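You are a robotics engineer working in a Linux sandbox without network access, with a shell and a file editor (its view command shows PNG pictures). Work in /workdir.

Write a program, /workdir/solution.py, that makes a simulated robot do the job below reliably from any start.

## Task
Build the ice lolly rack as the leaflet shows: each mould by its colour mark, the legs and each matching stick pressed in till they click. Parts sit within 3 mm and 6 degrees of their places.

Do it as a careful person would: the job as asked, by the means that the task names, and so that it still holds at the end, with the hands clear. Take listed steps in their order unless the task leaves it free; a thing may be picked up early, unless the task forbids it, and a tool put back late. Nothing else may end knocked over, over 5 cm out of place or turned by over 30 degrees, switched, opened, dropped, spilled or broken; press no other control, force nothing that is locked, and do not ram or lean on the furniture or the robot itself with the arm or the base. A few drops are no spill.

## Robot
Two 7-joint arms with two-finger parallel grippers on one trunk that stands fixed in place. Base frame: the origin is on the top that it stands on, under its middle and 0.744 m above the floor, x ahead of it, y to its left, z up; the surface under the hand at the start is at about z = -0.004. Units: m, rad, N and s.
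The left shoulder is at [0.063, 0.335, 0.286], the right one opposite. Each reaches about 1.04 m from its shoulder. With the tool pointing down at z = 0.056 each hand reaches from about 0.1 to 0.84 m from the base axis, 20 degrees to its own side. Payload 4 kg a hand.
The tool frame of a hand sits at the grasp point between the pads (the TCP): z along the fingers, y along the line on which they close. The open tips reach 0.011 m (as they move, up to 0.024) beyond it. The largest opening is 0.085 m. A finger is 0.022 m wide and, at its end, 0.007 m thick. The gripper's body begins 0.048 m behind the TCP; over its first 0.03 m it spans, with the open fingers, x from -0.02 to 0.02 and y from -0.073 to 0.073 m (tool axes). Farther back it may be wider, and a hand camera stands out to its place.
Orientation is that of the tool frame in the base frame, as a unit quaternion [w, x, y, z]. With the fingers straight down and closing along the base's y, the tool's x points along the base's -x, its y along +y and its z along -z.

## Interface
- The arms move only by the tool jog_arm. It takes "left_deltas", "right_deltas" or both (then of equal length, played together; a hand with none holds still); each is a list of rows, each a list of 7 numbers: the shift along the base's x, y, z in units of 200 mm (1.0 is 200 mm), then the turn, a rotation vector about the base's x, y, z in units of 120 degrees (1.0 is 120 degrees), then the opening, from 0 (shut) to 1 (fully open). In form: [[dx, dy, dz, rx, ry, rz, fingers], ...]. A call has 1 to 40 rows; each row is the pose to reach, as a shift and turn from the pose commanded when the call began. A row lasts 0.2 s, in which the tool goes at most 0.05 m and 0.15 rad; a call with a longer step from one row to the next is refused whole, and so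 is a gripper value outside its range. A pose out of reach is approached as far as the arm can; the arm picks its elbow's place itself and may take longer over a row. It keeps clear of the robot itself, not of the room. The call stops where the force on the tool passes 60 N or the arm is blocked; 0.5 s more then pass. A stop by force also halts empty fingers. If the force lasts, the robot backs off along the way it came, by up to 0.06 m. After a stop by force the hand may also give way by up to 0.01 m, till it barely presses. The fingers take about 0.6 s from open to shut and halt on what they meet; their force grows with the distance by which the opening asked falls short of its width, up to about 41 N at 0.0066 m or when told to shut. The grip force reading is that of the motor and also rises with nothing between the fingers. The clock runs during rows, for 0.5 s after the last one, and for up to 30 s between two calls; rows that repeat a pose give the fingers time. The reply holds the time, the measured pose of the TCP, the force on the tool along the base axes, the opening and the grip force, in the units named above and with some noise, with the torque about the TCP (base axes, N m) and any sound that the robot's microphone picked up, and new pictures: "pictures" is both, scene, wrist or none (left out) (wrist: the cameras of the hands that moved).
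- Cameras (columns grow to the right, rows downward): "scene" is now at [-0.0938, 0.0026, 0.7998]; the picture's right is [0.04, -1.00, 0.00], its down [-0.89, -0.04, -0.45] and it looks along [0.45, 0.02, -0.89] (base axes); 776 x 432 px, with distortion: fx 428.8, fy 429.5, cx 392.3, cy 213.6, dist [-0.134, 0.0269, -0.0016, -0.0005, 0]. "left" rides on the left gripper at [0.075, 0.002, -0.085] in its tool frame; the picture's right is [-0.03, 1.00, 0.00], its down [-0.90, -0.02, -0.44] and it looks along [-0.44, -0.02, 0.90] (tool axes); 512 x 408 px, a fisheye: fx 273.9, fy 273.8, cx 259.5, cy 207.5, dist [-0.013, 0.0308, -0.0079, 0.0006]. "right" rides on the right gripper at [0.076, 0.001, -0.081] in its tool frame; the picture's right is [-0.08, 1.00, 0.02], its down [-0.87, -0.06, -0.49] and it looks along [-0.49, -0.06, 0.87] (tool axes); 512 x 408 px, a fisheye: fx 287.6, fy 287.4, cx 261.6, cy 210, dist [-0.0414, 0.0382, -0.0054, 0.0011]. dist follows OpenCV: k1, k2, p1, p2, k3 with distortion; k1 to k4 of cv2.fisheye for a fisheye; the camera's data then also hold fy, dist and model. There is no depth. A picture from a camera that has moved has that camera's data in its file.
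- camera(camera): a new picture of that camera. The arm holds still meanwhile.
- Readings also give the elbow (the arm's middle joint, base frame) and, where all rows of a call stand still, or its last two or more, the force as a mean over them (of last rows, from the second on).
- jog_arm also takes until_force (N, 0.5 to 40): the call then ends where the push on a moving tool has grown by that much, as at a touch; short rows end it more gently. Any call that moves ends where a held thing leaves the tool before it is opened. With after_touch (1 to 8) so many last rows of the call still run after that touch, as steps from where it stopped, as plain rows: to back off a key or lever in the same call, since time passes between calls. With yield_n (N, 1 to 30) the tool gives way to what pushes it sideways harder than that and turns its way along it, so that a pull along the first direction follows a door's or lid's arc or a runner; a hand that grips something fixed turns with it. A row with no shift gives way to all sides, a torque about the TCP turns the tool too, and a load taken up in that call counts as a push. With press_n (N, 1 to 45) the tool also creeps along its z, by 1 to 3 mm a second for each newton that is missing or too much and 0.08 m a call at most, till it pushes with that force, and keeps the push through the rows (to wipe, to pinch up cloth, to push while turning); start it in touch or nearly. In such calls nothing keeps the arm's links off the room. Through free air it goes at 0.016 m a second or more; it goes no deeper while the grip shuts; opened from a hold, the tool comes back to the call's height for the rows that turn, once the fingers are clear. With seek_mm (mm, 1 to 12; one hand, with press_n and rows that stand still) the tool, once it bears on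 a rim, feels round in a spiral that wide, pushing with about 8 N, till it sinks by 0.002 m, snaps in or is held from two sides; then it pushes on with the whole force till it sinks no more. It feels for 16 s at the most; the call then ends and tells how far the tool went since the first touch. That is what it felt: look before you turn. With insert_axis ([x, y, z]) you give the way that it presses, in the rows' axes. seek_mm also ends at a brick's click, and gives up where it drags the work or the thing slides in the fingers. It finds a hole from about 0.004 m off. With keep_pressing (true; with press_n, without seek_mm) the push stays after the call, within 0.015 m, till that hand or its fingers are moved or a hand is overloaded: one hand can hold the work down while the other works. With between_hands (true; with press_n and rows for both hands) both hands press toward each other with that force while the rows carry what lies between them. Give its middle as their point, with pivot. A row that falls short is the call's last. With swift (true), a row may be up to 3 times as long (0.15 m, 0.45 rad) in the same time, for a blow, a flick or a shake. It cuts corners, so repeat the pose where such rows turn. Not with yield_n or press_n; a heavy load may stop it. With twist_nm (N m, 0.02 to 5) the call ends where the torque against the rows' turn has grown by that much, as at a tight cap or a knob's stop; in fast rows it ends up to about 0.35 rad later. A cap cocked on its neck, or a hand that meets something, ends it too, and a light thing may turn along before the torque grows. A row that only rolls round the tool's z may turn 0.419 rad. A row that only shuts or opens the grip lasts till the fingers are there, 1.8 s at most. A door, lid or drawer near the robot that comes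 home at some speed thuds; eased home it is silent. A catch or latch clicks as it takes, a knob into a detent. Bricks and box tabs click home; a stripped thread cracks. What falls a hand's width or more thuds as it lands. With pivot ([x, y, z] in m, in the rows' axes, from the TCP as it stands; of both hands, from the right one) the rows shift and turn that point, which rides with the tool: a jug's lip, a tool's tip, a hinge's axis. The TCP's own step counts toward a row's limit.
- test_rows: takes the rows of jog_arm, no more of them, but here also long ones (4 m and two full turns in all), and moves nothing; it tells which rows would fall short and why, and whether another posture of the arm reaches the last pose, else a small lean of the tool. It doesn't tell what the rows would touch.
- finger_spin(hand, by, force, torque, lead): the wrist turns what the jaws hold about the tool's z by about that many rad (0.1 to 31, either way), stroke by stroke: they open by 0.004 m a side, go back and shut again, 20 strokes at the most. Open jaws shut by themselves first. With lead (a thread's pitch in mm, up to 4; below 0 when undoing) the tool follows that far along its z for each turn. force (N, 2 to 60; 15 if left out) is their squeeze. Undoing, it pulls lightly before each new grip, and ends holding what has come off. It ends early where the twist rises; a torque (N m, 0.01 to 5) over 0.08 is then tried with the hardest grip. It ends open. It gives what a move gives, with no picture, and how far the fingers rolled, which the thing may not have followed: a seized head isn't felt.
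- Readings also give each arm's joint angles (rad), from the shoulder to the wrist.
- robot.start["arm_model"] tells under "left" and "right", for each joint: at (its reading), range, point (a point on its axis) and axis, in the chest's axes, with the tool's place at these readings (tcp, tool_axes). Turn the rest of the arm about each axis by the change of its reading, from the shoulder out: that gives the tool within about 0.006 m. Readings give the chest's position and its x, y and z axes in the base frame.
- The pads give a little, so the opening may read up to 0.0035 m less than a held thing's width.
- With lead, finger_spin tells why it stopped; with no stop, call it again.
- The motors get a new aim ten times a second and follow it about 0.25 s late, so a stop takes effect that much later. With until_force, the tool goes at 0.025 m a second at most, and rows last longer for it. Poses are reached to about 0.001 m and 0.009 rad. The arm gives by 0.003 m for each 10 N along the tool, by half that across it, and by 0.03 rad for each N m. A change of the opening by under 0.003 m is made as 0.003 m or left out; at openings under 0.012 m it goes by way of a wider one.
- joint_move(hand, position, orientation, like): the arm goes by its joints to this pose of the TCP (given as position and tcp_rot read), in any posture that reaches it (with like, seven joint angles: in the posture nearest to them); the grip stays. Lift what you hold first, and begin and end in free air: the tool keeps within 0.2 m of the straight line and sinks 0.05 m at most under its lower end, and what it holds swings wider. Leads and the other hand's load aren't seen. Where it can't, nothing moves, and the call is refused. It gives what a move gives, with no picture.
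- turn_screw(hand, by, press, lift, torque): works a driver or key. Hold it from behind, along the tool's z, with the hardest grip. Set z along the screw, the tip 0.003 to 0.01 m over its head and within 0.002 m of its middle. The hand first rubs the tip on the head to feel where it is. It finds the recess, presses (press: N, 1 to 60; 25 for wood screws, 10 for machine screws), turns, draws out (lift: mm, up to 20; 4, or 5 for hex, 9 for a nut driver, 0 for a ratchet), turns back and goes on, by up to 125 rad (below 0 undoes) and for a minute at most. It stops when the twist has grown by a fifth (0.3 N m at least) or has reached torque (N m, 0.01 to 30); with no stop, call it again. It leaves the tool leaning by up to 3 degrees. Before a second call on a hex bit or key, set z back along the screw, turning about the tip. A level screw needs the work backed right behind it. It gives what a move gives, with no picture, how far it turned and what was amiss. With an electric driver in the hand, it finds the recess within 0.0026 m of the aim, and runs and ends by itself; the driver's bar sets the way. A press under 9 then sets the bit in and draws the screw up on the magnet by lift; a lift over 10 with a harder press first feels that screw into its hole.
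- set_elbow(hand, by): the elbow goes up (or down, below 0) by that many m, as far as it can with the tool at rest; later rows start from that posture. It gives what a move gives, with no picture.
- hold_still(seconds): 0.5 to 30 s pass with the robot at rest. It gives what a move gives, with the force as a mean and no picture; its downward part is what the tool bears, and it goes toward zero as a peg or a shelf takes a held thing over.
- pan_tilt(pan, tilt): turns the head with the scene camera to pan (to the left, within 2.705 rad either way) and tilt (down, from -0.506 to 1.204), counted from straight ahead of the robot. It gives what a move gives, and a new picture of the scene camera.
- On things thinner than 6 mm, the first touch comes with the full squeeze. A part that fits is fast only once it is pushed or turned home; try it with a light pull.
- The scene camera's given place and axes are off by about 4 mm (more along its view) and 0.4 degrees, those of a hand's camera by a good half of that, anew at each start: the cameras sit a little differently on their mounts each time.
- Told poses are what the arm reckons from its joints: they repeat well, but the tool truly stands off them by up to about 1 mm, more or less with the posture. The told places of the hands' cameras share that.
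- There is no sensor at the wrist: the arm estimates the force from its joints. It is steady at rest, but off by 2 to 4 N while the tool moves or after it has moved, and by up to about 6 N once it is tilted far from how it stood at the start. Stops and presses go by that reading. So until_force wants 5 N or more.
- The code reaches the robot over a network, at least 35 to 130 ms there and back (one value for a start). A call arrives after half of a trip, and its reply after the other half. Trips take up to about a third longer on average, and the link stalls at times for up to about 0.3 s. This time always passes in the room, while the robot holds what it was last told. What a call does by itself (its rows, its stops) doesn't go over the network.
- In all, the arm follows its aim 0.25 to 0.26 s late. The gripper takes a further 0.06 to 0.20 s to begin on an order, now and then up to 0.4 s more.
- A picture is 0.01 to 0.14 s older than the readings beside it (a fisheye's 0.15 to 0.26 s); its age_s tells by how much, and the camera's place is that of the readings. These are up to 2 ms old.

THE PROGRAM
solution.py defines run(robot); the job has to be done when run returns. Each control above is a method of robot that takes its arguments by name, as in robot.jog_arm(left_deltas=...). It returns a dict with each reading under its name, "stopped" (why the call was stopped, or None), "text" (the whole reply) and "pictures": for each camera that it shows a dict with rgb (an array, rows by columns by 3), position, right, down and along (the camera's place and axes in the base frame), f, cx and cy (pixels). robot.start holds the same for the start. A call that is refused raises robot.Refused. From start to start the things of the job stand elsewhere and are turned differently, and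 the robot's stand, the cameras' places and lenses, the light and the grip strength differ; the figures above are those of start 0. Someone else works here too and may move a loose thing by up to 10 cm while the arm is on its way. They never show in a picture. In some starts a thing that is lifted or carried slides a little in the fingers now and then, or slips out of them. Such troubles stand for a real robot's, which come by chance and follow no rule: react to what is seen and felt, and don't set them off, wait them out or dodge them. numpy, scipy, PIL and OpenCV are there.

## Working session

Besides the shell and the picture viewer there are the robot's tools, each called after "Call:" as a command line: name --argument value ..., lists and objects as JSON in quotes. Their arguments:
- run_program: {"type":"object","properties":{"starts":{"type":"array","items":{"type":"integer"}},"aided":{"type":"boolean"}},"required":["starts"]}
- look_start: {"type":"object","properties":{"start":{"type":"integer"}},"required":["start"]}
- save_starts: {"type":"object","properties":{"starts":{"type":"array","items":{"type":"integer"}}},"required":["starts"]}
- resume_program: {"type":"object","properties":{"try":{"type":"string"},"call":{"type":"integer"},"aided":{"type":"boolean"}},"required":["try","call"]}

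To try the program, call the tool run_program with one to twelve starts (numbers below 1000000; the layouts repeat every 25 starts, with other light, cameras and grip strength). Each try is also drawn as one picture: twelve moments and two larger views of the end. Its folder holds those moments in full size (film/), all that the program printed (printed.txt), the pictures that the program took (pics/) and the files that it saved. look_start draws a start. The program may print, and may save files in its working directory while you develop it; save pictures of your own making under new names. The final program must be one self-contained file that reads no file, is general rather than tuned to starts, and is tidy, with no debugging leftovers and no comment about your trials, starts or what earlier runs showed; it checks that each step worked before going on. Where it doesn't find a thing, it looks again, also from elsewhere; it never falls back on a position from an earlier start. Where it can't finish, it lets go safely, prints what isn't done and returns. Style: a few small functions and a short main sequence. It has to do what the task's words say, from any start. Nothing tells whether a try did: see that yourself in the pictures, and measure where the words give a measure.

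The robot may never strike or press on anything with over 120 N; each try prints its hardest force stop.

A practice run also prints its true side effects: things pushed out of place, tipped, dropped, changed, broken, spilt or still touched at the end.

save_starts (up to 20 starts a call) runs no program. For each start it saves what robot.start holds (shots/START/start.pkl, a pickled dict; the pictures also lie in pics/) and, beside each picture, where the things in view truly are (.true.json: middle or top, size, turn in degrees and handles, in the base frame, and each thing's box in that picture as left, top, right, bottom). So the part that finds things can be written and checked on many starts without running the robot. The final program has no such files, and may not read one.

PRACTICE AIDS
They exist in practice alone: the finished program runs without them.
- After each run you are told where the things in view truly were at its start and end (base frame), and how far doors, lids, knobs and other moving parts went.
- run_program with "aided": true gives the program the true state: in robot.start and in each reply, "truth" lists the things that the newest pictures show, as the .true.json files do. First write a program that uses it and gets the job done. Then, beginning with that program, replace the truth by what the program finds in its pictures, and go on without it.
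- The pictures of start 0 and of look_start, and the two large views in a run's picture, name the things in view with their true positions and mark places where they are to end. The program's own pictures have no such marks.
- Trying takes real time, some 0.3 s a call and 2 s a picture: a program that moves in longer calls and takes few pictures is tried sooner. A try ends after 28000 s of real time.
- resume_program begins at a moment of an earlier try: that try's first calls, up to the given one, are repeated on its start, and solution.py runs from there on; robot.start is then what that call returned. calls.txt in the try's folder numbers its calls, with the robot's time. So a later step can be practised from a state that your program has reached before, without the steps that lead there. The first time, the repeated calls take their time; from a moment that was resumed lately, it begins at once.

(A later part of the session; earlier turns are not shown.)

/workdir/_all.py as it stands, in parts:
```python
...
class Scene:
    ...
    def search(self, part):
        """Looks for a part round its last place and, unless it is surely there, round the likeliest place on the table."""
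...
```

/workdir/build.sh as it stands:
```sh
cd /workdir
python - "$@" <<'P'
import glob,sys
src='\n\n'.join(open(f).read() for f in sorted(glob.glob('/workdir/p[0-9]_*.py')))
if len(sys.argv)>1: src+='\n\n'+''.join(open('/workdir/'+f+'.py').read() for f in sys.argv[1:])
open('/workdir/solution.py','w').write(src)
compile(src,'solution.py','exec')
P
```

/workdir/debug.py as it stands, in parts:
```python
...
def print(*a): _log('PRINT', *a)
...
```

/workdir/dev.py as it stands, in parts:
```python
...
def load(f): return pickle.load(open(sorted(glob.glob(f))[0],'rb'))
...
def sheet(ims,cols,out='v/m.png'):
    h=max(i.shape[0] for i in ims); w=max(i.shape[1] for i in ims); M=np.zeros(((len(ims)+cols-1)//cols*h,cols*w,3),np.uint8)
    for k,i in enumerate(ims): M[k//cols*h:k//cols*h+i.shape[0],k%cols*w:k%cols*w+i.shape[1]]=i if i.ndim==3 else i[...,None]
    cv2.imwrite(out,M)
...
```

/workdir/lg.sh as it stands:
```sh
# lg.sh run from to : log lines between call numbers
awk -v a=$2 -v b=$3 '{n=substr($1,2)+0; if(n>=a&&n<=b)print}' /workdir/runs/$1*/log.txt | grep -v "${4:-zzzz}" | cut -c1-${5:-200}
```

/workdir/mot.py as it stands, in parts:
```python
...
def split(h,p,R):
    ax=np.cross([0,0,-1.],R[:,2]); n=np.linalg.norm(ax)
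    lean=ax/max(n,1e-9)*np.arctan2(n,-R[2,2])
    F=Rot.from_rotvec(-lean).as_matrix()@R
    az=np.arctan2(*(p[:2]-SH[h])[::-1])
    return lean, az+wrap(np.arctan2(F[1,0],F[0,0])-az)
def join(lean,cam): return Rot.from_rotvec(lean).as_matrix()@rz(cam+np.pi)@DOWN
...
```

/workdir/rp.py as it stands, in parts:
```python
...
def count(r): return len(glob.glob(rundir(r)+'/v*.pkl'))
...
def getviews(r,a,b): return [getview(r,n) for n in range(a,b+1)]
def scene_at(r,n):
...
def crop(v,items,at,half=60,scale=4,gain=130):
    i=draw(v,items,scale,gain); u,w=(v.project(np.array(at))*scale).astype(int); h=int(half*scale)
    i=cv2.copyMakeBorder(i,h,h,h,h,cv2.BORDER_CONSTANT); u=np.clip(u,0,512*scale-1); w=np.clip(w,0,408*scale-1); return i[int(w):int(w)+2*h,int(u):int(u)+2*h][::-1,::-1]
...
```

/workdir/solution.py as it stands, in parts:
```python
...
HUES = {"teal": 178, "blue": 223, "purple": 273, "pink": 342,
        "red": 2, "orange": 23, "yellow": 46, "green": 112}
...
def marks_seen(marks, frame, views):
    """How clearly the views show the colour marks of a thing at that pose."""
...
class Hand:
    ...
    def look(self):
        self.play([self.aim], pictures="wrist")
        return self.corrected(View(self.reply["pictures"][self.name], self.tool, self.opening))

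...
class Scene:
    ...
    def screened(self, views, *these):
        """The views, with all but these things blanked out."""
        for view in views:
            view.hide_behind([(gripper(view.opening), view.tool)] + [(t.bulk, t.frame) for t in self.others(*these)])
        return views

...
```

```bash
cd /workdir && awk '/BUILD_IN purple stick/,/BUILD_IN pink stick/' runs/037_start912/log.txt | tail -12 | cut -c1-210; echo; awk '/BUILD_IN yellow stick/,/BUILD_IN green stick/' runs/037_start917/log.txt | tail -13 | cut -c1-210; echo; sh lg.sh 037_start914 228 282 'view\|joint_move' 210; sh lg.sh 037_start914 1085 1149 'view\|joint_move\|skew_of [tbproy]' 210;  sh lg.sh 037_start914 970 984 'view\|joint_move' 210
```

```text
[595 1199]   grasped purple stick 0.0104 expected 0.0105
[597 1203] LINE_UP left
[600 1208]   view 76 left (318.0,115.4,247.2 yaw 1.1 tilt 180.0)
[600 1208]   fit line_up purple stick sup 0.74 seen 40 moved [-0.2  0.5  1.3] [ 0.  -0.6 -0. ] err [-112.5 -344.1  141.9] dyaw -2.9 truetilt 0 age 15
[600 1208]   fit line_up purple mould sup 0.84 seen 52 moved [-1.   0.8  0. ] [-0.  -0.  -0.2] err [0.  1.  0.9] dyaw 0.1 truetilt 0 age 0
[602 1212]    left {'until_force': 8} pos [0.3481, 0.0941, 0.1923] F [-0.3, 0.4, 1.6] open 0.0104 heard None None
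[603 1216]    left {'until_force': 6} pos [0.3479, 0.0944, 0.1744] F [-1.2, 2.5, 1.3] open 0.0104 heard None TOUCH
[604 1219]    left {'until_force': 6} pos [0.3479, 0.0942, 0.1537] F [-1.5, 1.2, 1.9] open 0.0104 heard None TOUCH
[604 1219]   feel left 15.5
[605 1235]    left {'press_n': 10, 'seek_mm': 5} pos [0.3504, 0.0953, 0.1513] F [-1.6, -0.2, 2.4] open 0.0104 heard snap it sank and bears again, or is held from two sides
[606 1238]    left {'press_n': 1} pos [0.3504, 0.0953, 0.1513] F [-0.7, -0.8, 0.7] open 0.0104 heard None None
[609 1242] BUILD_IN pink stick

[887 1809]   feel left 0.4
[888 1811]   grasped yellow stick 0.0104 expected 0.0106
[890 1814] LINE_UP left
[894 1820]   view 101 left (281.2,55.1,252.1 yaw -3.6 tilt 179.8)
[894 1820]   fit line_up yellow stick sup 0.76 seen 31 moved [-0.5 -0.  -1. ] [0.1 0.8 0. ] err [-0.2  0.2 -2.5] dyaw -0.5 truetilt 0 age 0
[894 1820]   fit line_up yellow mould sup 0.84 seen 52 moved [ 0.7 -0.2  0. ] [ 0.  -0.  -0.4] err [ 1.9 -0.6  1.1] dyaw -0.8 truetilt 0 age 0
[896 1824]    left {'until_force': 8} pos [0.3105, 0.0311, 0.1984] F [-0.7, -0.4, 0.8] open 0.0104 heard None None
[897 1831]    left {'until_force': 6} pos [0.3107, 0.0312, 0.157] F [0.4, 1.7, -1.4] open 0.0104 heard None TOUCH
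[898 1832]    left {'until_force': 6} pos [0.3105, 0.0311, 0.1568] F [-0.2, 1.6, -0.6] open 0.0104 heard None TOUCH
[898 1832]   feel left 11.9
[899 1844]    left {'press_n': 10, 'seek_mm': 5} pos [0.3074, 0.0296, 0.1555] F [0.2, 0.0, 1.1] open 0.0104 heard snap it sank and bears again, or is held from two sides
[900 1846]    left {'press_n': 1} pos [0.3073, 0.0298, 0.1556] F [0.5, 0.4, 0.8] open 0.0104 heard None None
[903 1850] BUILD_IN green stick

[228 505]   grasped plate 0.006 expected 0.0062
[230 509] LINE_UP left
[234 517]   fit line_up plate sup 0.79 seen 351 moved [-0.2  0.   0.8] [-0. -0.  0.] err [0.3 0.4 0.3] dyaw 0.3 truetilt 0 age 0
[234 517]   fit line_up base sup 0.00 seen 0 moved [0. 0. 0.] [0. 0. 0.] 
[236 522]    left {'until_force': 8} pos [0.3197, 0.0948, 0.1359] F [-2.0, -1.1, 0.8] open 0.006 heard None None
[237 524]    left {'until_force': 6} pos [0.3196, 0.0948, 0.1317] F [-0.7, -1.5, 2.4] open 0.006 heard None TOUCH
[238 525]    left {'until_force': 6} pos [0.3196, 0.0947, 0.1317] F [-1.8, -0.7, 0.8] open 0.006 heard None TOUCH
[238 525]   feel left 21.9
[239 542]    left {'press_n': 10, 'seek_mm': 5} pos [0.3207, 0.0976, 0.1313] F [-12.4, -0.7, 7.6] open 0.006 heard None None
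[239 542] PRINT the plate does not go in; trying again
[240 544]    SHORT left want (320.7,97.6,300.0 yaw 96.2 tilt 179.2) got (326.4,97.6,297.5 yaw 96.3 tilt 179.1) [1.182, 0.141, 0.538, 1.756, -0.068, 1.279, -2.309] ["left joints allow a turn about the tool's z o
[241 545] BUILD_IN plate
[241 545] FIND_RACK
[264 585]   fit find_rack base sup 0.82 seen 390 moved [0.3 3.8 0. ] [0.  0.  1.9] 
[264 585] LINE_UP left
[272 603]   fit line_up plate sup 0.82 seen 353 moved [ 0.2  0.2 -7. ] [-0.4 -0.  -0. ] err [ 0.2  0.3 -0.3] dyaw 0.2 truetilt 1 age 0
[272 603]   fit line_up base sup 0.00 seen 0 moved [0. 0. 0.] [0. 0. 0.] 
[274 607]    left {'until_force': 8} pos [0.3201, 0.0979, 0.1427] F [-2.9, -1.5, -1.4] open 0.006 heard None None
[275 611]    left {'until_force': 6} pos [0.3202, 0.0978, 0.1311] F [-3.3, -1.0, 1.3] open 0.006 heard None TOUCH
[276 612]    left {'until_force': 6} pos [0.3202, 0.0975, 0.1312] F [-2.9, 1.2, 1.7] open 0.006 heard None TOUCH
[276 612]   feel left 14.4
[280 617]   fit sits_well plate sup 0.89 seen 657 moved [-0.1 -0.4  2.3] [ 0.3 -0.1  0.4] err [ 0.   0.3 -0. ] dyaw 0.7 truetilt 0 age 0
[281 618] BUILD_IN teal mould
[281 618]   grip teal mould right (419.2,-313.0,114.9 yaw -8.6 tilt 180.0) w 26.7 cost 0.12 crowd 0.00 out [0. 0.] 0 seat at [  0.  -0. -14.] 0.1s
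[1085 2307]   grasped green stick 0.0104 expected 0.0107
[1087 2310] LINE_UP left
[1091 2316]   fit line_up green stick sup 0.67 seen 35 moved [-0.1  0.2 -4. ] [-0.1  1.4  0. ] err [-0.7  0.3  0.6] dyaw 0.2 truetilt 0 age 0
[1091 2316]   fit line_up green mould sup 0.79 seen 52 moved [0.6 0.9 0. ] [-0. -0. -0.] err [0.4 0.8 0.4] dyaw 0.2 truetilt 0 age 0
[1093 2320]    left {'until_force': 8} pos [0.2929, 0.0151, 0.2003] F [-3.5, 0.9, 0.2] open 0.0104 heard None None
[1094 2327]    left {'until_force': 6} pos [0.293, 0.0148, 0.1616] F [-1.4, 2.5, 0.7] open 0.0104 heard None TOUCH
[1095 2328]    left {'until_force': 6} pos [0.2931, 0.0147, 0.1616] F [-0.3, 1.6, 1.0] open 0.0104 heard None TOUCH
[1095 2328]   feel left 15.5
[1096 2340]    left {'press_n': 10, 'seek_mm': 5} pos [0.2933, 0.0146, 0.1601] F [-3.5, 1.0, 0.5] open 0.0104 heard snap it sank and bears again, or is held from two sides
[1097 2342]    left {'press_n': 1} pos [0.2934, 0.0144, 0.1601] F [-3.3, 0.4, 0.7] open 0.0104 heard None None
[1100 2346] FIND_RACK
[1114 2372]   fit find_rack plate sup 0.89 seen 129 moved [-0.1  0.5  0. ] [-0.  -0.  -0.3] err [-0.6  0.7 -0. ] dyaw 0.3 truetilt 0 age 0
[1114 2372]   fit skew_of ? sup 0.79 seen 75 moved [0.1 0.4 0.1] [0.  0.  1.1] 
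[1114 2372]   fit skew_of ? sup 0.65 seen 91 moved [0.9 0.6 0. ] [-0.   0.   0.7] 
[1114 2372]   fit skew_of ? sup 0.58 seen 91 moved [ 0.5  1.1 -0.3] [0.  0.  0.6] 
[1114 2372]   fit skew_of ? sup 0.71 seen 76 moved [ 0.6  0.2 -0. ] [0.  0.  1.1] 
[1114 2372]   fit skew_of ? sup 0.79 seen 67 moved [ 0.4 -0.3 -0.3] [-0.   0.  -0.4] 
[1114 2372]   fit skew_of ? sup 0.69 seen 92 moved [ 0.5 -0.6  0.3] [-0.  -0.  -1.3] 
[1114 2372]   fit skew_of ? sup 0.64 seen 94 moved [ 1.4  0.6 -0. ] [0.  0.  4.3] 
[1114 2372]   fit skew_of ? sup 0.70 seen 89 moved [1.  0.5 0.6] [0.  0.  2.3] 
[1114 2372]   grip yellow stick right (288.0,68.4,154.0 yaw 10.6 tilt 179.7) w 10.7 cost 0.18 crowd 0.00 out [0. 0.] 0 seat at [-0.  0. 12.] 0.0s
[1120 2387]    right {'until_force': 8} pos [0.2882, 0.0684, 0.172] F [-0.7, 0.7, -0.1] open 0.0212 heard None None
[1121 2391]    right {'until_force': 6} pos [0.2881, 0.0683, 0.1541] F [-0.7, 1.3, 0.7] open 0.0212 heard None None
[1121 2391]   feel left 0.2
[1122 2393]   grasped yellow stick 0.0108 expected 0.0107
[1125 2396] PRINT the yellow mould had turned in its hole; trying again
[1126 2398] FIND_RACK
[1142 2427]   fit find_rack plate sup 0.89 seen 143 moved [ 0.  -0.1  0. ] [ 0. -0. -0.] err [-0.6  0.6 -0. ] dyaw 0.3 truetilt 0 age 0
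[1142 2427]   fit skew_of ? sup 0.62 seen 82 moved [ 0.4  0.8 -0. ] [-0.   0.  -0.2] 
[1142 2427]   fit skew_of ? sup 0.60 seen 94 moved [ 0.6  0.9 -0.1] [0.  0.  1.8] 
[1142 2427]   fit skew_of ? sup 0.64 seen 90 moved [ 0.9  1.  -0.4] [-0.  0.  1.] 
[1142 2427]   fit skew_of ? sup 0.72 seen 81 moved [0.7 0.  0.1] [-0.  0. -1.] 
[1142 2427]   fit skew_of ? sup 0.66 seen 90 moved [ 0.5 -0.2 -0.2] [0.  0.  0.4] 
[1142 2427]   fit skew_of ? sup 0.67 seen 98 moved [ 0.2 -0.6 -0.4] [-0.  -0.  -0.9] 
[1142 2427]   fit skew_of ? sup 0.63 seen 89 moved [ 1.4  0.6 -0. ] [-0.  -0.  -1.1] 
[1142 2427]   fit skew_of ? sup 0.70 seen 86 moved [1.5 0.6 0.5] [0.  0.  1.6] 
[1143 2430] END
[975 2038]   grip yellow stick right (433.1,-194.8,425.3 yaw 35.9 tilt 165.9) w 10.7 cost 0.12 crowd 0.00 out [0. 0.] 0 seat at [-0. -0. 12.] 0.0s
[978 2043]   fit take_over yellow stick sup 0.18 seen 86 moved [-7.8 -1.4  0.1] [-0.  -0.   0.3] err [-5.5 -4.5  0.1] dyaw 1.2 truetilt 14 age 0
[983 2057] PRINT the yellow stick has turned in the fingers; trying again
[983 2057] BUILD_IN yellow stick
[983 2057] LAY_DOWN left
```

```bash
cd /workdir && cat > t60.py <<'P'
import glob,pickle,sys,re,numpy as np
rows=[]
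for d in sorted(glob.glob('runs/03[2467]_*')+glob.glob('runs/027_*')):
    vs=sorted(glob.glob(d+'/v*.pkl')); T={}
    for f in vs[-4:]:
        for t in pickle.load(open(f,'rb'))['truth'] or []: T[t['name']]=t
    log=open(d+'/log.txt').read()
    if 'rack plate' not in T or log.count('heard snap')<10: continue
    off={c:(np.array(T[c+' stick']['centre'])-T[c+' mould']['centre'])*1e3 for c in 'teal red orange yellow green'.split() if c+' stick' in T and c+' mould' in T}
    dz=np.median([o[2] for o in off.values()])
    for c,o in off.items():
        o=o-(0,0,dz)
        if np.linalg.norm(o)>20: continue
        sec=''.join(s for s in log.split('BUILD_IN ') if s.startswith(c+' stick'))
        how=[re.search(r'\{(.*)\}',l)[1] for l in sec.split('\n') if 'heard snap' in l]
        rows.append((np.linalg.norm(o),d[5:],c,o.round(1),T[c+' stick'].get('tilt'),how))
rows.sort(key=lambda r:-r[0])
for r in rows[:22]: print(round(r[0],1),*r[1:])
import collections
by=collections.defaultdict(list)
for r in rows: by[str(r[5])].append(r[3][2])
for k,v in by.items(): print(k,len(v),np.mean(v).round(2),np.max(v))
P
python t60.py; grep -n snap runs/037_start912/log.txt | cut -c1-150
```

```text
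6.4 034_start720 green [5. 0. 4.] 8 ["'press_n': 10, 'seek_mm': 5"]
5.0 027_start213 green [4. 0. 3.] 8 ["'press_n': 30"]
4.2 027_start220 green [3. 0. 3.] 8 ["'press_n': 10, 'seek_mm': 5"]
2.2 032_start724 orange [ 1.  0. -2.] 0 ["'press_n': 45"]
2.2 037_start917 yellow [1. 0. 2.] 2 ["'press_n': 10, 'seek_mm': 5"]
2.2 034_start803 teal [1. 0. 2.] 1 ["'press_n': 10, 'seek_mm': 5"]
1.7 034_start811 teal [ 1. -1.  1.] 3 ["'press_n': 10, 'seek_mm': 5"]
1.4 027_start209 orange [ 1.  0. -1.] 0 ["'press_n': 30"]
1.4 027_start209 yellow [ 1.  0. -1.] 0 ["'press_n': 30"]
1.4 032_start708 teal [1. 0. 1.] 1 ["'press_n': 30"]
1.4 034_start809 yellow [ 0. -1.  1.] 1 ["'press_n': 10, 'seek_mm': 5"]
1.4 037_start914 green [1. 0. 1.] 2 ["'press_n': 10, 'seek_mm': 5"]
1.4 034_start720 teal [ 1. -1.  0.] 0 ["'press_n': 45"]
1.4 036_start900 orange [1. 1. 0.] 0 ["'press_n': 45"]
1.4 037_start922 teal [ 1. -1.  0.] 1 ["'press_n': 30"]
1.4 027_start212 red [ 1.  0. -1.] 0 ["'press_n': 45"]
1.4 027_start213 orange [ 1.  0. -1.] 0 ["'press_n': 45"]
1.4 032_start700 red [1. 1. 0.] 1 ["'press_n': 30"]
1.4 032_start704 red [ 0. -1.  1.] 2 ["'press_n': 30"]
1.4 032_start707 teal [1. 0. 1.] 1 ["'press_n': 30"]
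1.4 032_start713 teal [ 1.  0. -1.] 0 ["'press_n': 30"]
1.4 032_start714 red [ 1.  0. -1.] 0 ["'press_n': 30"]
["'press_n': 10, 'seek_mm': 5"] 15 1.13 4.0
["'press_n': 30"] 161 -0.01 3.0
["'press_n': 45"] 59 -0.17 0.0
[''] 1 1.0 1.0
["'until_force': 6", ''] 1 1.0 1.0
["'press_n': 18"] 11 0.18 1.0
["'until_force': 6"] 7 0.0 0.0
96:[157 351]    left {'press_n': 18} pos [0.317, 0.004, 0.0886] F [-4.5, 5.8, 18.0] open 0.006 heard snap None
152:[240 524]    left {'press_n': 18} pos [0.3082, 0.2356, 0.0868] F [-4.6, 2.4, 15.9] open 0.006 heard snap None
376:[548 1110]    left {'press_n': 30} pos [0.3464, 0.1994, 0.1504] F [-5.7, 1.6, 21.4] open 0.0104 heard snap None
397:[577 1165]    left {'press_n': 30} pos [0.3468, 0.1469, 0.1499] F [-4.9, 3.4, 29.7] open 0.0104 heard snap None
417:[605 1235]    left {'press_n': 10, 'seek_mm': 5} pos [0.3504, 0.0953, 0.1513] F [-1.6, -0.2, 2.4] open 0.0104 heard snap it sank and bears again, 
457:[662 1358]    right {'press_n': 30} pos [0.3509, 0.0433, 0.151] F [-3.2, -5.8, 22.4] open 0.0104 heard snap None
478:[693 1418]    left {'press_n': 30} pos [0.2747, 0.1987, 0.1535] F [-3.7, 0.0, 20.0] open 0.0104 heard snap None
496:[720 1471]    left {'until_force': 6} pos [0.2748, 0.1461, 0.1508] F [-0.9, 0.4, 1.3] open 0.0104 heard snap TOUCH
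499:[722 1475]    left {} pos [0.2752, 0.1464, 0.1519] F [-1.0, -2.1, 0.7] open 0.0204 heard snap None
519:[750 1529]    left {'press_n': 30} pos [0.2757, 0.093, 0.1533] F [-4.4, 3.7, 29.8] open 0.0104 heard snap None
540:[779 1585]    left {'press_n': 30} pos [0.2781, 0.0398, 0.1492] F [-3.4, 5.8, 31.9] open 0.0104 heard snap None
```

```bash
cd /workdir && ls runs/034_start720 | grep -v '^v[0-9]'; for r in 034_start720 027_start213 027_start220; do awk '/BUILD_IN green stick/,/END/' runs/$r/log.txt | grep -v 'joint_move' | tail -16 | cut -c1-200; python - <<P
import glob,pickle
for f in sorted(glob.glob('runs/$r/v*.pkl'))[-2:]:
    print(f,[t for t in pickle.load(open(f,'rb'))['truth'] if 'green' in t['name']])
P
done
```

```text
calls.txt
film
film.png
ground.pkl
log.txt
pics
printed.txt
solution.py
[947 1981]    right {'press_n': 45} pos [0.2026, -0.3234, 0.1494] F [-6.5, 1.5, 43.1] open 0.0099 heard None None
[948 1984]    right {'press_n': 1} pos [0.2036, -0.3229, 0.1501] F [0.1, -0.1, 0.9] open 0.0099 heard None None
[950 1986] PRINT the green stick did not go home; trying again
[951 1988] BUILD_IN green stick
[951 1988]   grip green stick right (203.3,-322.8,149.7 yaw -5.5 tilt 170.1) w 10.0 cost 0.21 crowd 0.00 out [0. 0.] 0 seat at [ 0. -0. 13.] 0.0s
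[956 1997]   view 102 right (295.4,-313.9,213.1 yaw 81.0 tilt 179.8)
[961 2004]   view 103 right (295.9,-313.0,213.2 yaw -5.2 tilt 179.9)
[961 2004]   fit inspect green stick sup 0.50 seen 73 moved [-0.9  0.5  0.9] [-0.4 -0.2 -4.2] err [-4.8  1.3 -3.2] dyaw -3.7 truetilt 8 age 0
[961 2004]   grip green stick right (202.2,-322.4,150.6 yaw -9.7 tilt 170.4) w 10.0 cost 0.21 crowd 0.00 out [0. 0.] 0 seat at [ 0. -0. 13.] 0.0s
[965 2012]    right {'until_force': 8} pos [0.2026, -0.3225, 0.1681] F [0.5, -0.2, 1.6] open 0.0205 heard None None
[966 2016]    right {'until_force': 6} pos [0.2026, -0.3224, 0.1504] F [-0.4, 0.1, 1.2] open 0.0205 heard None None
[966 2016]   feel left 0.4
[967 2018]   grasped green stick 0.0099 expected 0.01
[968 2032]    right {'press_n': 10, 'seek_mm': 5} pos [0.1966, -0.3259, 0.149] F [0.3, -0.2, 0.6] open 0.0099 heard snap it sank and bears again, or is held from two sides
[969 2034]    right {'press_n': 1} pos [0.1969, -0.3258, 0.149] F [0.0, -0.3, 2.4] open 0.0099 heard None None
[972 2038] END
runs/034_start720/v102.pkl [{'name': 'green mould', 'centre': [0.198, -0.323, 0.064], 'size': [0.031, 0.052, 0.096], 'yaw': 84.0, 'tilt': 0, 'foot_top_z': [0.016, 0.112]}, {'name': 'green stick', 'centre': [0.203, -0.323, 0.107], 'size': [0.031, 0.053, 0.104], 'yaw': -96.0, 'tilt': 8, 'foot_top_z': [0.051, 0.162]}]
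runs/034_start720/v103.pkl [{'name': 'green mould', 'centre': [0.198, -0.323, 0.064], 'size': [0.031, 0.052, 0.096], 'yaw': 84.0, 'tilt': 0, 'foot_top_z': [0.016, 0.112]}, {'name': 'green stick', 'centre': [0.203, -0.323, 0.107], 'size': [0.031, 0.053, 0.104], 'yaw': -96.0, 'tilt': 8, 'foot_top_z': [0.051, 0.162]}]
[901 1839] PRINT the green stick did not go home; trying again
[902 1840] BUILD_IN green stick
[902 1840]   grip green stick right (215.2,-312.4,157.6 yaw -5.1 tilt 169.9) w 10.5 cost 0.23 crowd 0.02 out [0. 0.] 0 seat at [ 0.  0. 14.] 0.0s
[906 1847]   view 106 right (292.9,-300.2,216.0 yaw 81.2 tilt 179.9)
[911 1854]   view 107 right (293.4,-300.1,215.5 yaw -4.8 tilt 179.8)
[911 1854]   fit inspect green stick sup 0.46 seen 80 moved [-0.6  1.6  0.3] [-0.7 -0.3 -2.6] err [-3.7  1.9 -2.8] dyaw -1.9 truetilt 8 age 0
[911 1854]   grip green stick right (214.4,-310.5,158.0 yaw -7.9 tilt 170.3) w 10.5 cost 0.23 crowd 0.01 out [0. 0.] 0 seat at [ 0.  0. 14.] 0.0s
[915 1861]    right {'until_force': 8} pos [0.2146, -0.3104, 0.1758] F [-3.9, -1.4, 0.4] open 0.0208 heard None None
[916 1866]    right {'until_force': 6} pos [0.2144, -0.3107, 0.1576] F [-1.4, -0.2, 0.1] open 0.0208 heard None None
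[916 1866]   feel left 0.4
[917 1867]   grasped green stick 0.0104 expected 0.0105
[918 1879]    right {'press_n': 10, 'seek_mm': 5} pos [0.2141, -0.3174, 0.1572] F [-4.2, 1.3, 1.8] open 0.0104 heard None it sank and bears again, or is held from two sides
[919 1882]    right {'press_n': 18} pos [0.2141, -0.3158, 0.1557] F [-5.4, 3.6, 19.9] open 0.0104 heard None None
[920 1884]    right {'press_n': 30} pos [0.2143, -0.3157, 0.1543] F [-6.0, 3.8, 29.2] open 0.0104 heard snap None
[921 1887]    right {'press_n': 1} pos [0.2139, -0.3162, 0.1551] F [-1.8, 2.9, 1.2] open 0.0104 heard None None
[924 1890] END
runs/027_start213/v106.pkl [{'name': 'green mould', 'centre': [0.21, -0.312, 0.069], 'size': [0.032, 0.054, 0.101], 'yaw': -95.0, 'tilt': 0, 'foot_top_z': [0.018, 0.119]}, {'name': 'green stick', 'centre': [0.214, -0.312, 0.113], 'size': [0.032, 0.056, 0.109], 'yaw': -96.0, 'tilt': 8, 'foot_top_z': [0.055, 0.171]}]
runs/027_start213/v107.pkl [{'name': 'green mould', 'centre': [0.21, -0.312, 0.069], 'size': [0.032, 0.054, 0.101], 'yaw': -95.0, 'tilt': 0, 'foot_top_z': [0.018, 0.119]}, {'name': 'green stick', 'centre': [0.214, -0.312, 0.113], 'size': [0.032, 0.056, 0.109], 'yaw': -96.0, 'tilt': 8, 'foot_top_z': [0.055, 0.171]}]
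[948 1927]    right {'press_n': 45} pos [0.2007, -0.322, 0.1486] F [-3.6, 0.7, 46.8] open 0.0101 heard None None
[949 1930]    right {'press_n': 1} pos [0.2007, -0.322, 0.1488] F [2.6, -0.4, 0.3] open 0.0101 heard None None
[951 1932] PRINT the green stick did not go home; trying again
[952 1934] BUILD_IN green stick
[952 1934]   grip green stick right (199.5,-321.9,149.4 yaw -6.0 tilt 170.2) w 10.0 cost 0.21 crowd 0.00 out [0. 0.] 0 seat at [ 0. -0. 13.] 0.0s
[957 1942]   view 108 right (294.6,-313.0,212.3 yaw 80.2 tilt 179.9)
[962 1949]   view 109 right (294.4,-312.3,212.4 yaw -5.6 tilt 179.8)
[962 1949]   fit inspect green stick sup 0.56 seen 69 moved [-0.6  0.4  0.2] [-0.5 -0.2 -3.3] err [-4.3  1.2 -3.2] dyaw -3.4 truetilt 8 age 0
[962 1949]   grip green stick right (198.7,-321.4,149.6 yaw -9.4 tilt 170.5) w 10.0 cost 0.21 crowd 0.00 out [0. 0.] 0 seat at [ 0.  0. 13.] 0.0s
[966 1956]    right {'until_force': 8} pos [0.1984, -0.3218, 0.1676] F [1.0, -1.7, 0.7] open 0.0194 heard None None
[967 1961]    right {'until_force': 6} pos [0.1988, -0.3218, 0.1499] F [1.7, -1.3, 0.9] open 0.0194 heard None None
[967 1961]   feel left 0.5
[968 1962]   grasped green stick 0.0101 expected 0.01
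[969 1970]    right {'press_n': 10, 'seek_mm': 5} pos [0.195, -0.3216, 0.1493] F [1.5, -1.5, 2.1] open 0.0101 heard snap it sank and bears again, or is held from two sides
[970 1973]    right {'press_n': 1} pos [0.195, -0.3216, 0.1493] F [1.5, -1.8, 0.7] open 0.0101 heard None None
[973 1977] END
runs/027_start220/v108.pkl [{'name': 'green mould', 'centre': [0.196, -0.322, 0.064], 'size': [0.031, 0.052, 0.096], 'yaw': 84.0, 'tilt': 0, 'foot_top_z': [0.016, 0.112]}, {'name': 'green stick', 'centre': [0.199, -0.322, 0.106], 'size': [0.031, 0.053, 0.104], 'yaw': -96.0, 'tilt': 8, 'foot_top_z': [0.051, 0.161]}]
runs/027_start220/v109.pkl [{'name': 'green mould', 'centre': [0.196, -0.322, 0.064], 'size': [0.031, 0.052, 0.096], 'yaw': 84.0, 'tilt': 0, 'foot_top_z': [0.016, 0.112]}, {'name': 'green stick', 'centre': [0.199, -0.322, 0.106], 'size': [0.031, 0.053, 0.104], 'yaw': -96.0, 'tilt': 8, 'foot_top_z': [0.051, 0.161]}]
```

```bash
cd /workdir && cat > t61.py <<'P'
from rp import *
ims=[]
for r in sorted(glob.glob('runs/03[67]_*')):
    r=r[5:]; n=count(r); sc=scene_at(r,n); vs=sc.screened(getviews(r,n-2,n),sc.plate); out=[]
    for c,at in sc.plate.look.marks.items():
        s={k:marks_seen({k:at},sc.plate.frame,vs) for k in HUES}; b=max(s,key=s.get)
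        out.append('ok' if b==c and s[b]>0.05 else f'{c}?{b}{s[b]:.2f}')
    print(r,*out)
    if r[-3:] in ('906','913','917','920'): ims.append(crop(vs[1],[],sc.plate.frame[:3,3],200,1.2))
sheet(ims,4)
P
python t61.py; sh build.sh; python - <<'P'
import ast,re,collections
src=open('/workdir/solution.py').read(); t=ast.parse(src)
defs=set()
for n in ast.walk(t):
    if isinstance(n,(ast.FunctionDef,ast.ClassDef)): defs.add(n.name)
    if isinstance(n,(ast.Import,ast.ImportFrom)): defs|={a.asname or a.name for a in n.names}
    if isinstance(n,ast.Name) and isinstance(n.ctx,ast.Store): defs.add(n.id)
    if isinstance(n,ast.Attribute) and isinstance(n.ctx,ast.Store): defs.add(n.attr)
used={n.id for n in ast.walk(t) if isinstance(n,ast.Name) and isinstance(n.ctx,ast.Load)}|{n.attr for n in ast.walk(t) if isinstance(n,ast.Attribute) and isinstance(n.ctx,ast.Load)}
print('unused',defs-used)
for f in ast.walk(t):
    if isinstance(f,ast.FunctionDef):
        st={n.id for n in ast.walk(f) if isinstance(n,ast.Name) and isinstance(n.ctx,ast.Store)}|{a.arg for a in f.args.args}; ld={n.id for n in ast.walk(f) if isinstance(n,ast.Name) and isinstance(n.ctx,ast.Load)}
        if st-ld-{'_','self'}: print(f.name,st-ld)
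L=src.split('\n'); print(len(L),collections.Counter(min(len(l)//5*5,140) for l in L if len(l)>115))
print(sorted(((f.end_lineno-f.lineno+1,f.name) for f in ast.walk(t) if isinstance(f,ast.FunctionDef)),reverse=True)[:8])
P
```

```text
036_start900 ok ok ok pink?teal0.00 ok ok ok ok
036_start901 ok ok ok ok ok ok ok ok
036_start902 ok ok ok ok ok ok ok ok
036_start903 ok ok ok ok red?teal0.00 ok ok ok
036_start904 ok ok ok ok ok ok ok ok
036_start905 ok ok ok pink?teal0.00 ok ok ok ok
036_start906 ok ok ok ok ok ok ok ok
036_start907 ok ok ok ok ok ok ok ok
036_start908 ok ok ok ok ok ok ok ok
036_start909 ok ok ok ok ok ok ok ok
036_start910 ok ok ok ok ok ok ok green?teal0.00
036_start911 ok ok ok ok ok ok ok ok
037_start912 ok ok ok ok ok ok ok ok
037_start913 ok ok ok ok ok ok ok ok
037_start914 teal?teal0.00 ok ok ok ok ok ok ok
037_start915 ok ok ok ok ok ok ok ok
037_start916 teal?teal0.00 ok ok ok ok ok ok ok
037_start917 ok ok ok ok red?teal0.00 ok ok ok
037_start918 ok ok ok pink?teal0.00 ok ok ok ok
037_start919 ok ok ok ok ok ok ok green?teal0.00
037_start920 ok ok ok ok ok ok ok ok
037_start921 ok ok ok ok ok ok ok ok
037_start922 ok ok ok ok red?teal0.00 ok ok ok
037_start923 ok ok ok pink?teal0.00 ok ok ok ok
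unused {'__post_init__', '_', '__init__', 'run'}
1721 Counter({115: 21, 120: 18, 125: 10, 135: 1})
[(26, 'match_edges'), (24, 'survey'), (24, 'fit'), (22, 'ways_out'), (21, 'travel'), (21, 'recognise'), (21, 'build_in'), (19, 'pick')]
```

View /workdir/v/m.png

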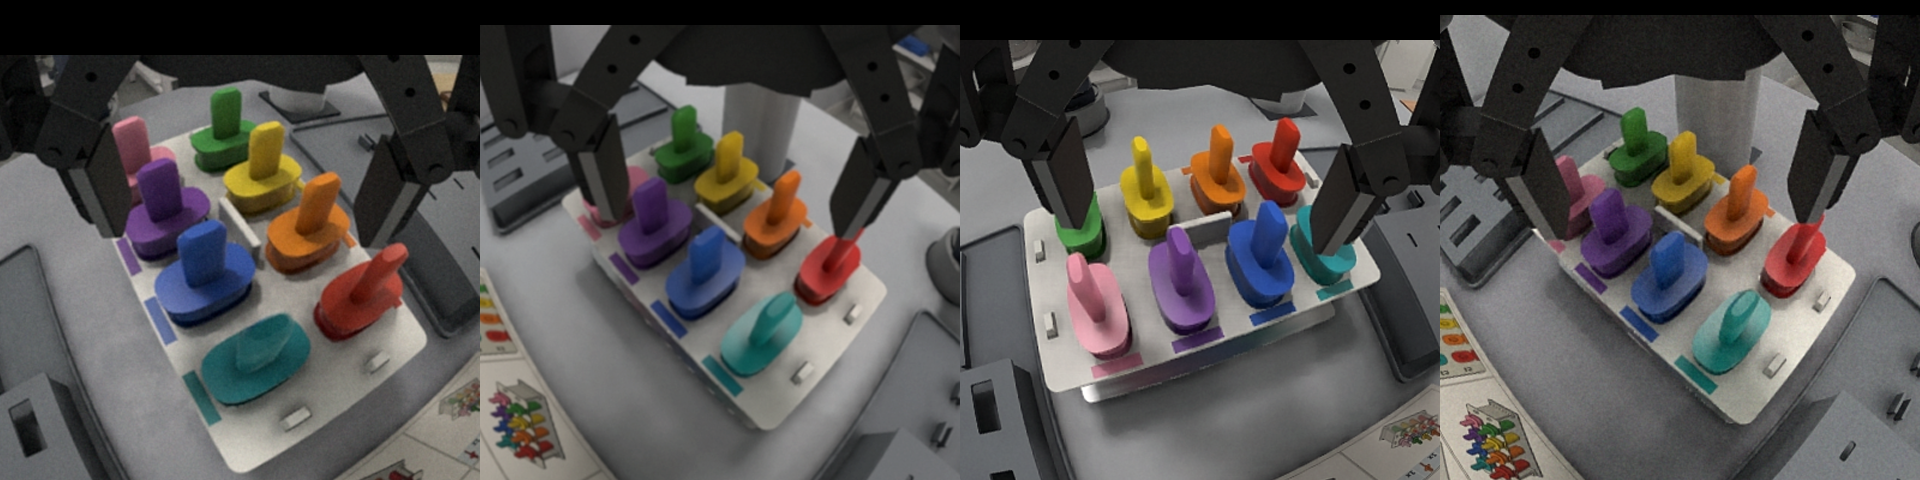

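```bash
cd /workdir && awk 'length>120 {print FILENAME":"FNR": "$0}' p[1-7]_*.py; sed -n 138,153p p2_search.py; head -5 runs/037_start912/calls.txt; grep -c . runs/037_start912/calls.txt; grep -i snap runs/037_start912/calls.txt | head -3; df -h /workdir | tail -1
```

```text
p1_core.py:177:         return min(self.distance(apply(frame, other.points)).min(), other.distance(apply(inv(frame), self.points)).min())
p2_search.py:177:     share = on_edge.mean() * (min(1, blank_share(shape, frame, views) / 0.7) if channel == "shiny" and shape.solids else 1)
p2_search.py:275:     best.frame = max(best.frame, best.frame @ level((0, 0, 0), np.pi), key=lambda frame: marks_seen(look.marks, frame, views))
p3_things.py:82:     look = Look(Shape(scale, rims=rims + [ring(256, 140, -14, radius=6)]), [pose((0, 0, 20 * scale * MM))], "shiny", enough=0.5)
p3_things.py:92:     """A tray with a bridge that is plain but for its edge, its eight slots and the stock that stands that high over them."""
p3_things.py:102:     look = Look(Shape(scale, bridge + [tray], [ring(*slot, 0, at) for at in slots]), [level((0, 0, height * mm), -np.pi / 2)],
p3_things.py:122:     on_edge = replace(lying, rests=rests(product([0], (0, 0.1, 0.2, 0.3)), (0, 4, 8, 12)), cue="relief", step=2 * MM, tilt=0.05)
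p3_things.py:133:     return Part("leg", bulk, standing, fallen_leg(scale, bulk, standing), anchor=base, seat=level((socket * mm, 0, 73 * mm), np.pi / 2),
p3_things.py:146:     fallen = replace(look, rests=[rest for rest in TUMBLED if tilt_of(rest) < 0.7 and rest[2, 3] < 0.125], period=2 * np.pi)
p3_things.py:156:     return look, (replace(look, rests=PERCHED, tilt=0.03, guesses=30), replace(look, rests=TUMBLED, tilt=0.1, guesses=30))
p4_hand.py:128:         return all(self.play([*stretch, stretch[-1]], **options) for stretch in np.array_split(frames, len(frames) // 39 + 1))
p4_hand.py:138:         """Goes on, the last of the way slowly, till the goal or a touch that is felt twice; gives the way that is left."""
p4_hand.py:179:             path.append(self.overhead(frame, np.interp(share, (0, 1), np.maximum(height, (self.aim[2, 3], goal[2, 3])))))
p5_scene.py:85:         return [view for hand in self.hands for view in self.circle(hand, self.middle + (0.02, hand.side * 0.32, 0), 5, 0.14)]
p5_scene.py:94:         """How surely a thing shows in the area (from 1 up it counts as seen), and where; not where its like is known to be."""
p5_scene.py:97:                        for other in self.others(thing) if other in self.parts and other.look.channel == thing.look.channel)
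p5_scene.py:157:         """Looks for a part round its last place and, unless it is surely there, round the likeliest place on the table."""
p5_scene.py:206:         matches = [fit(look.shape, recognise(look, views, area, self.table).frame, views, look.channel, slack, (4, 3, 2, 2))
p5_scene.py:234:         fair = ((reach > 0.28) & (reach < 0.64)).all(0) & (norm(self.indoors(self.spots, 0.12) - self.spots, axis=1) < MM)
p6_grips.py:69:         yield line @ pose((0, (low + high) / 2, min(heights))), high - low, cost, None if skew or points is not whole else along
p6_grips.py:93:         tips = hub @ downward((-MM, 0, 0), flip) @ pose(turn=(0, pitch, 0)) @ pose((0, 0, -part.brim * (1 + 0.7 * abs(pitch))))
p6_grips.py:190:         gap = min(scene.clearance(part.bulk, raised(between(frame, part.frame, share), 5 * MM), part) for share in (0.5, 1))
p7_job.py:188:     return tool @ pivot @ pose((end * along, across, hand.part.entry - 6 * MM + height), (0, end * lean, 0)) @ inv(pivot)
    normal = unit(along[:, ::-1] * (1, -1))
    normal *= np.where((normal * out).sum(1) < 0, -1, 1)[:, None]
    steps = np.arange(-reach - 3, reach + 3.1, 0.5)
    profile = sample(view.channel(channel), pixels[:, None] + steps[:, None] * normal[:, None])
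    fall = cv2.GaussianBlur(profile[:, :-2] - profile[:, 2:], (5, 1), 1.0)
    inside, outside = profile[:, :-12], profile[:, 12:]
    drop = inside - outside
    if channel == "shiny":      # in glare, either side may be the brighter one
        fall, drop = np.abs(fall), np.abs(drop)
    valid = drop > (np.maximum(0.12, outside / 2) if channel in HUES else 0.06)
    score = fall[:, 5:-5] * valid * np.exp(-(steps[6:-6] / reach) ** 2)
    best, each = score.argmax(1) + 5, np.arange(len(points))
    before, peak, after = (fall[each, best + k] for k in (-1, 0, 1))
    gap = steps[best + 1] + np.clip(0.25 * (after - before) / np.maximum(2 * peak - before - after, 1e-6), -1, 1)
    return points, np.einsum("nij,nj->ni", slopes, normal), np.where(score.max(1) > 0.01, gap, 1e3)

1 1.0 s jog_arm
2 2.0 s jog_arm
3 4.6 s joint_move
4 8.0 s jog_arm
5 11.2 s jog_arm
798
/dev/vda        252G   12G   70G  15% /
```

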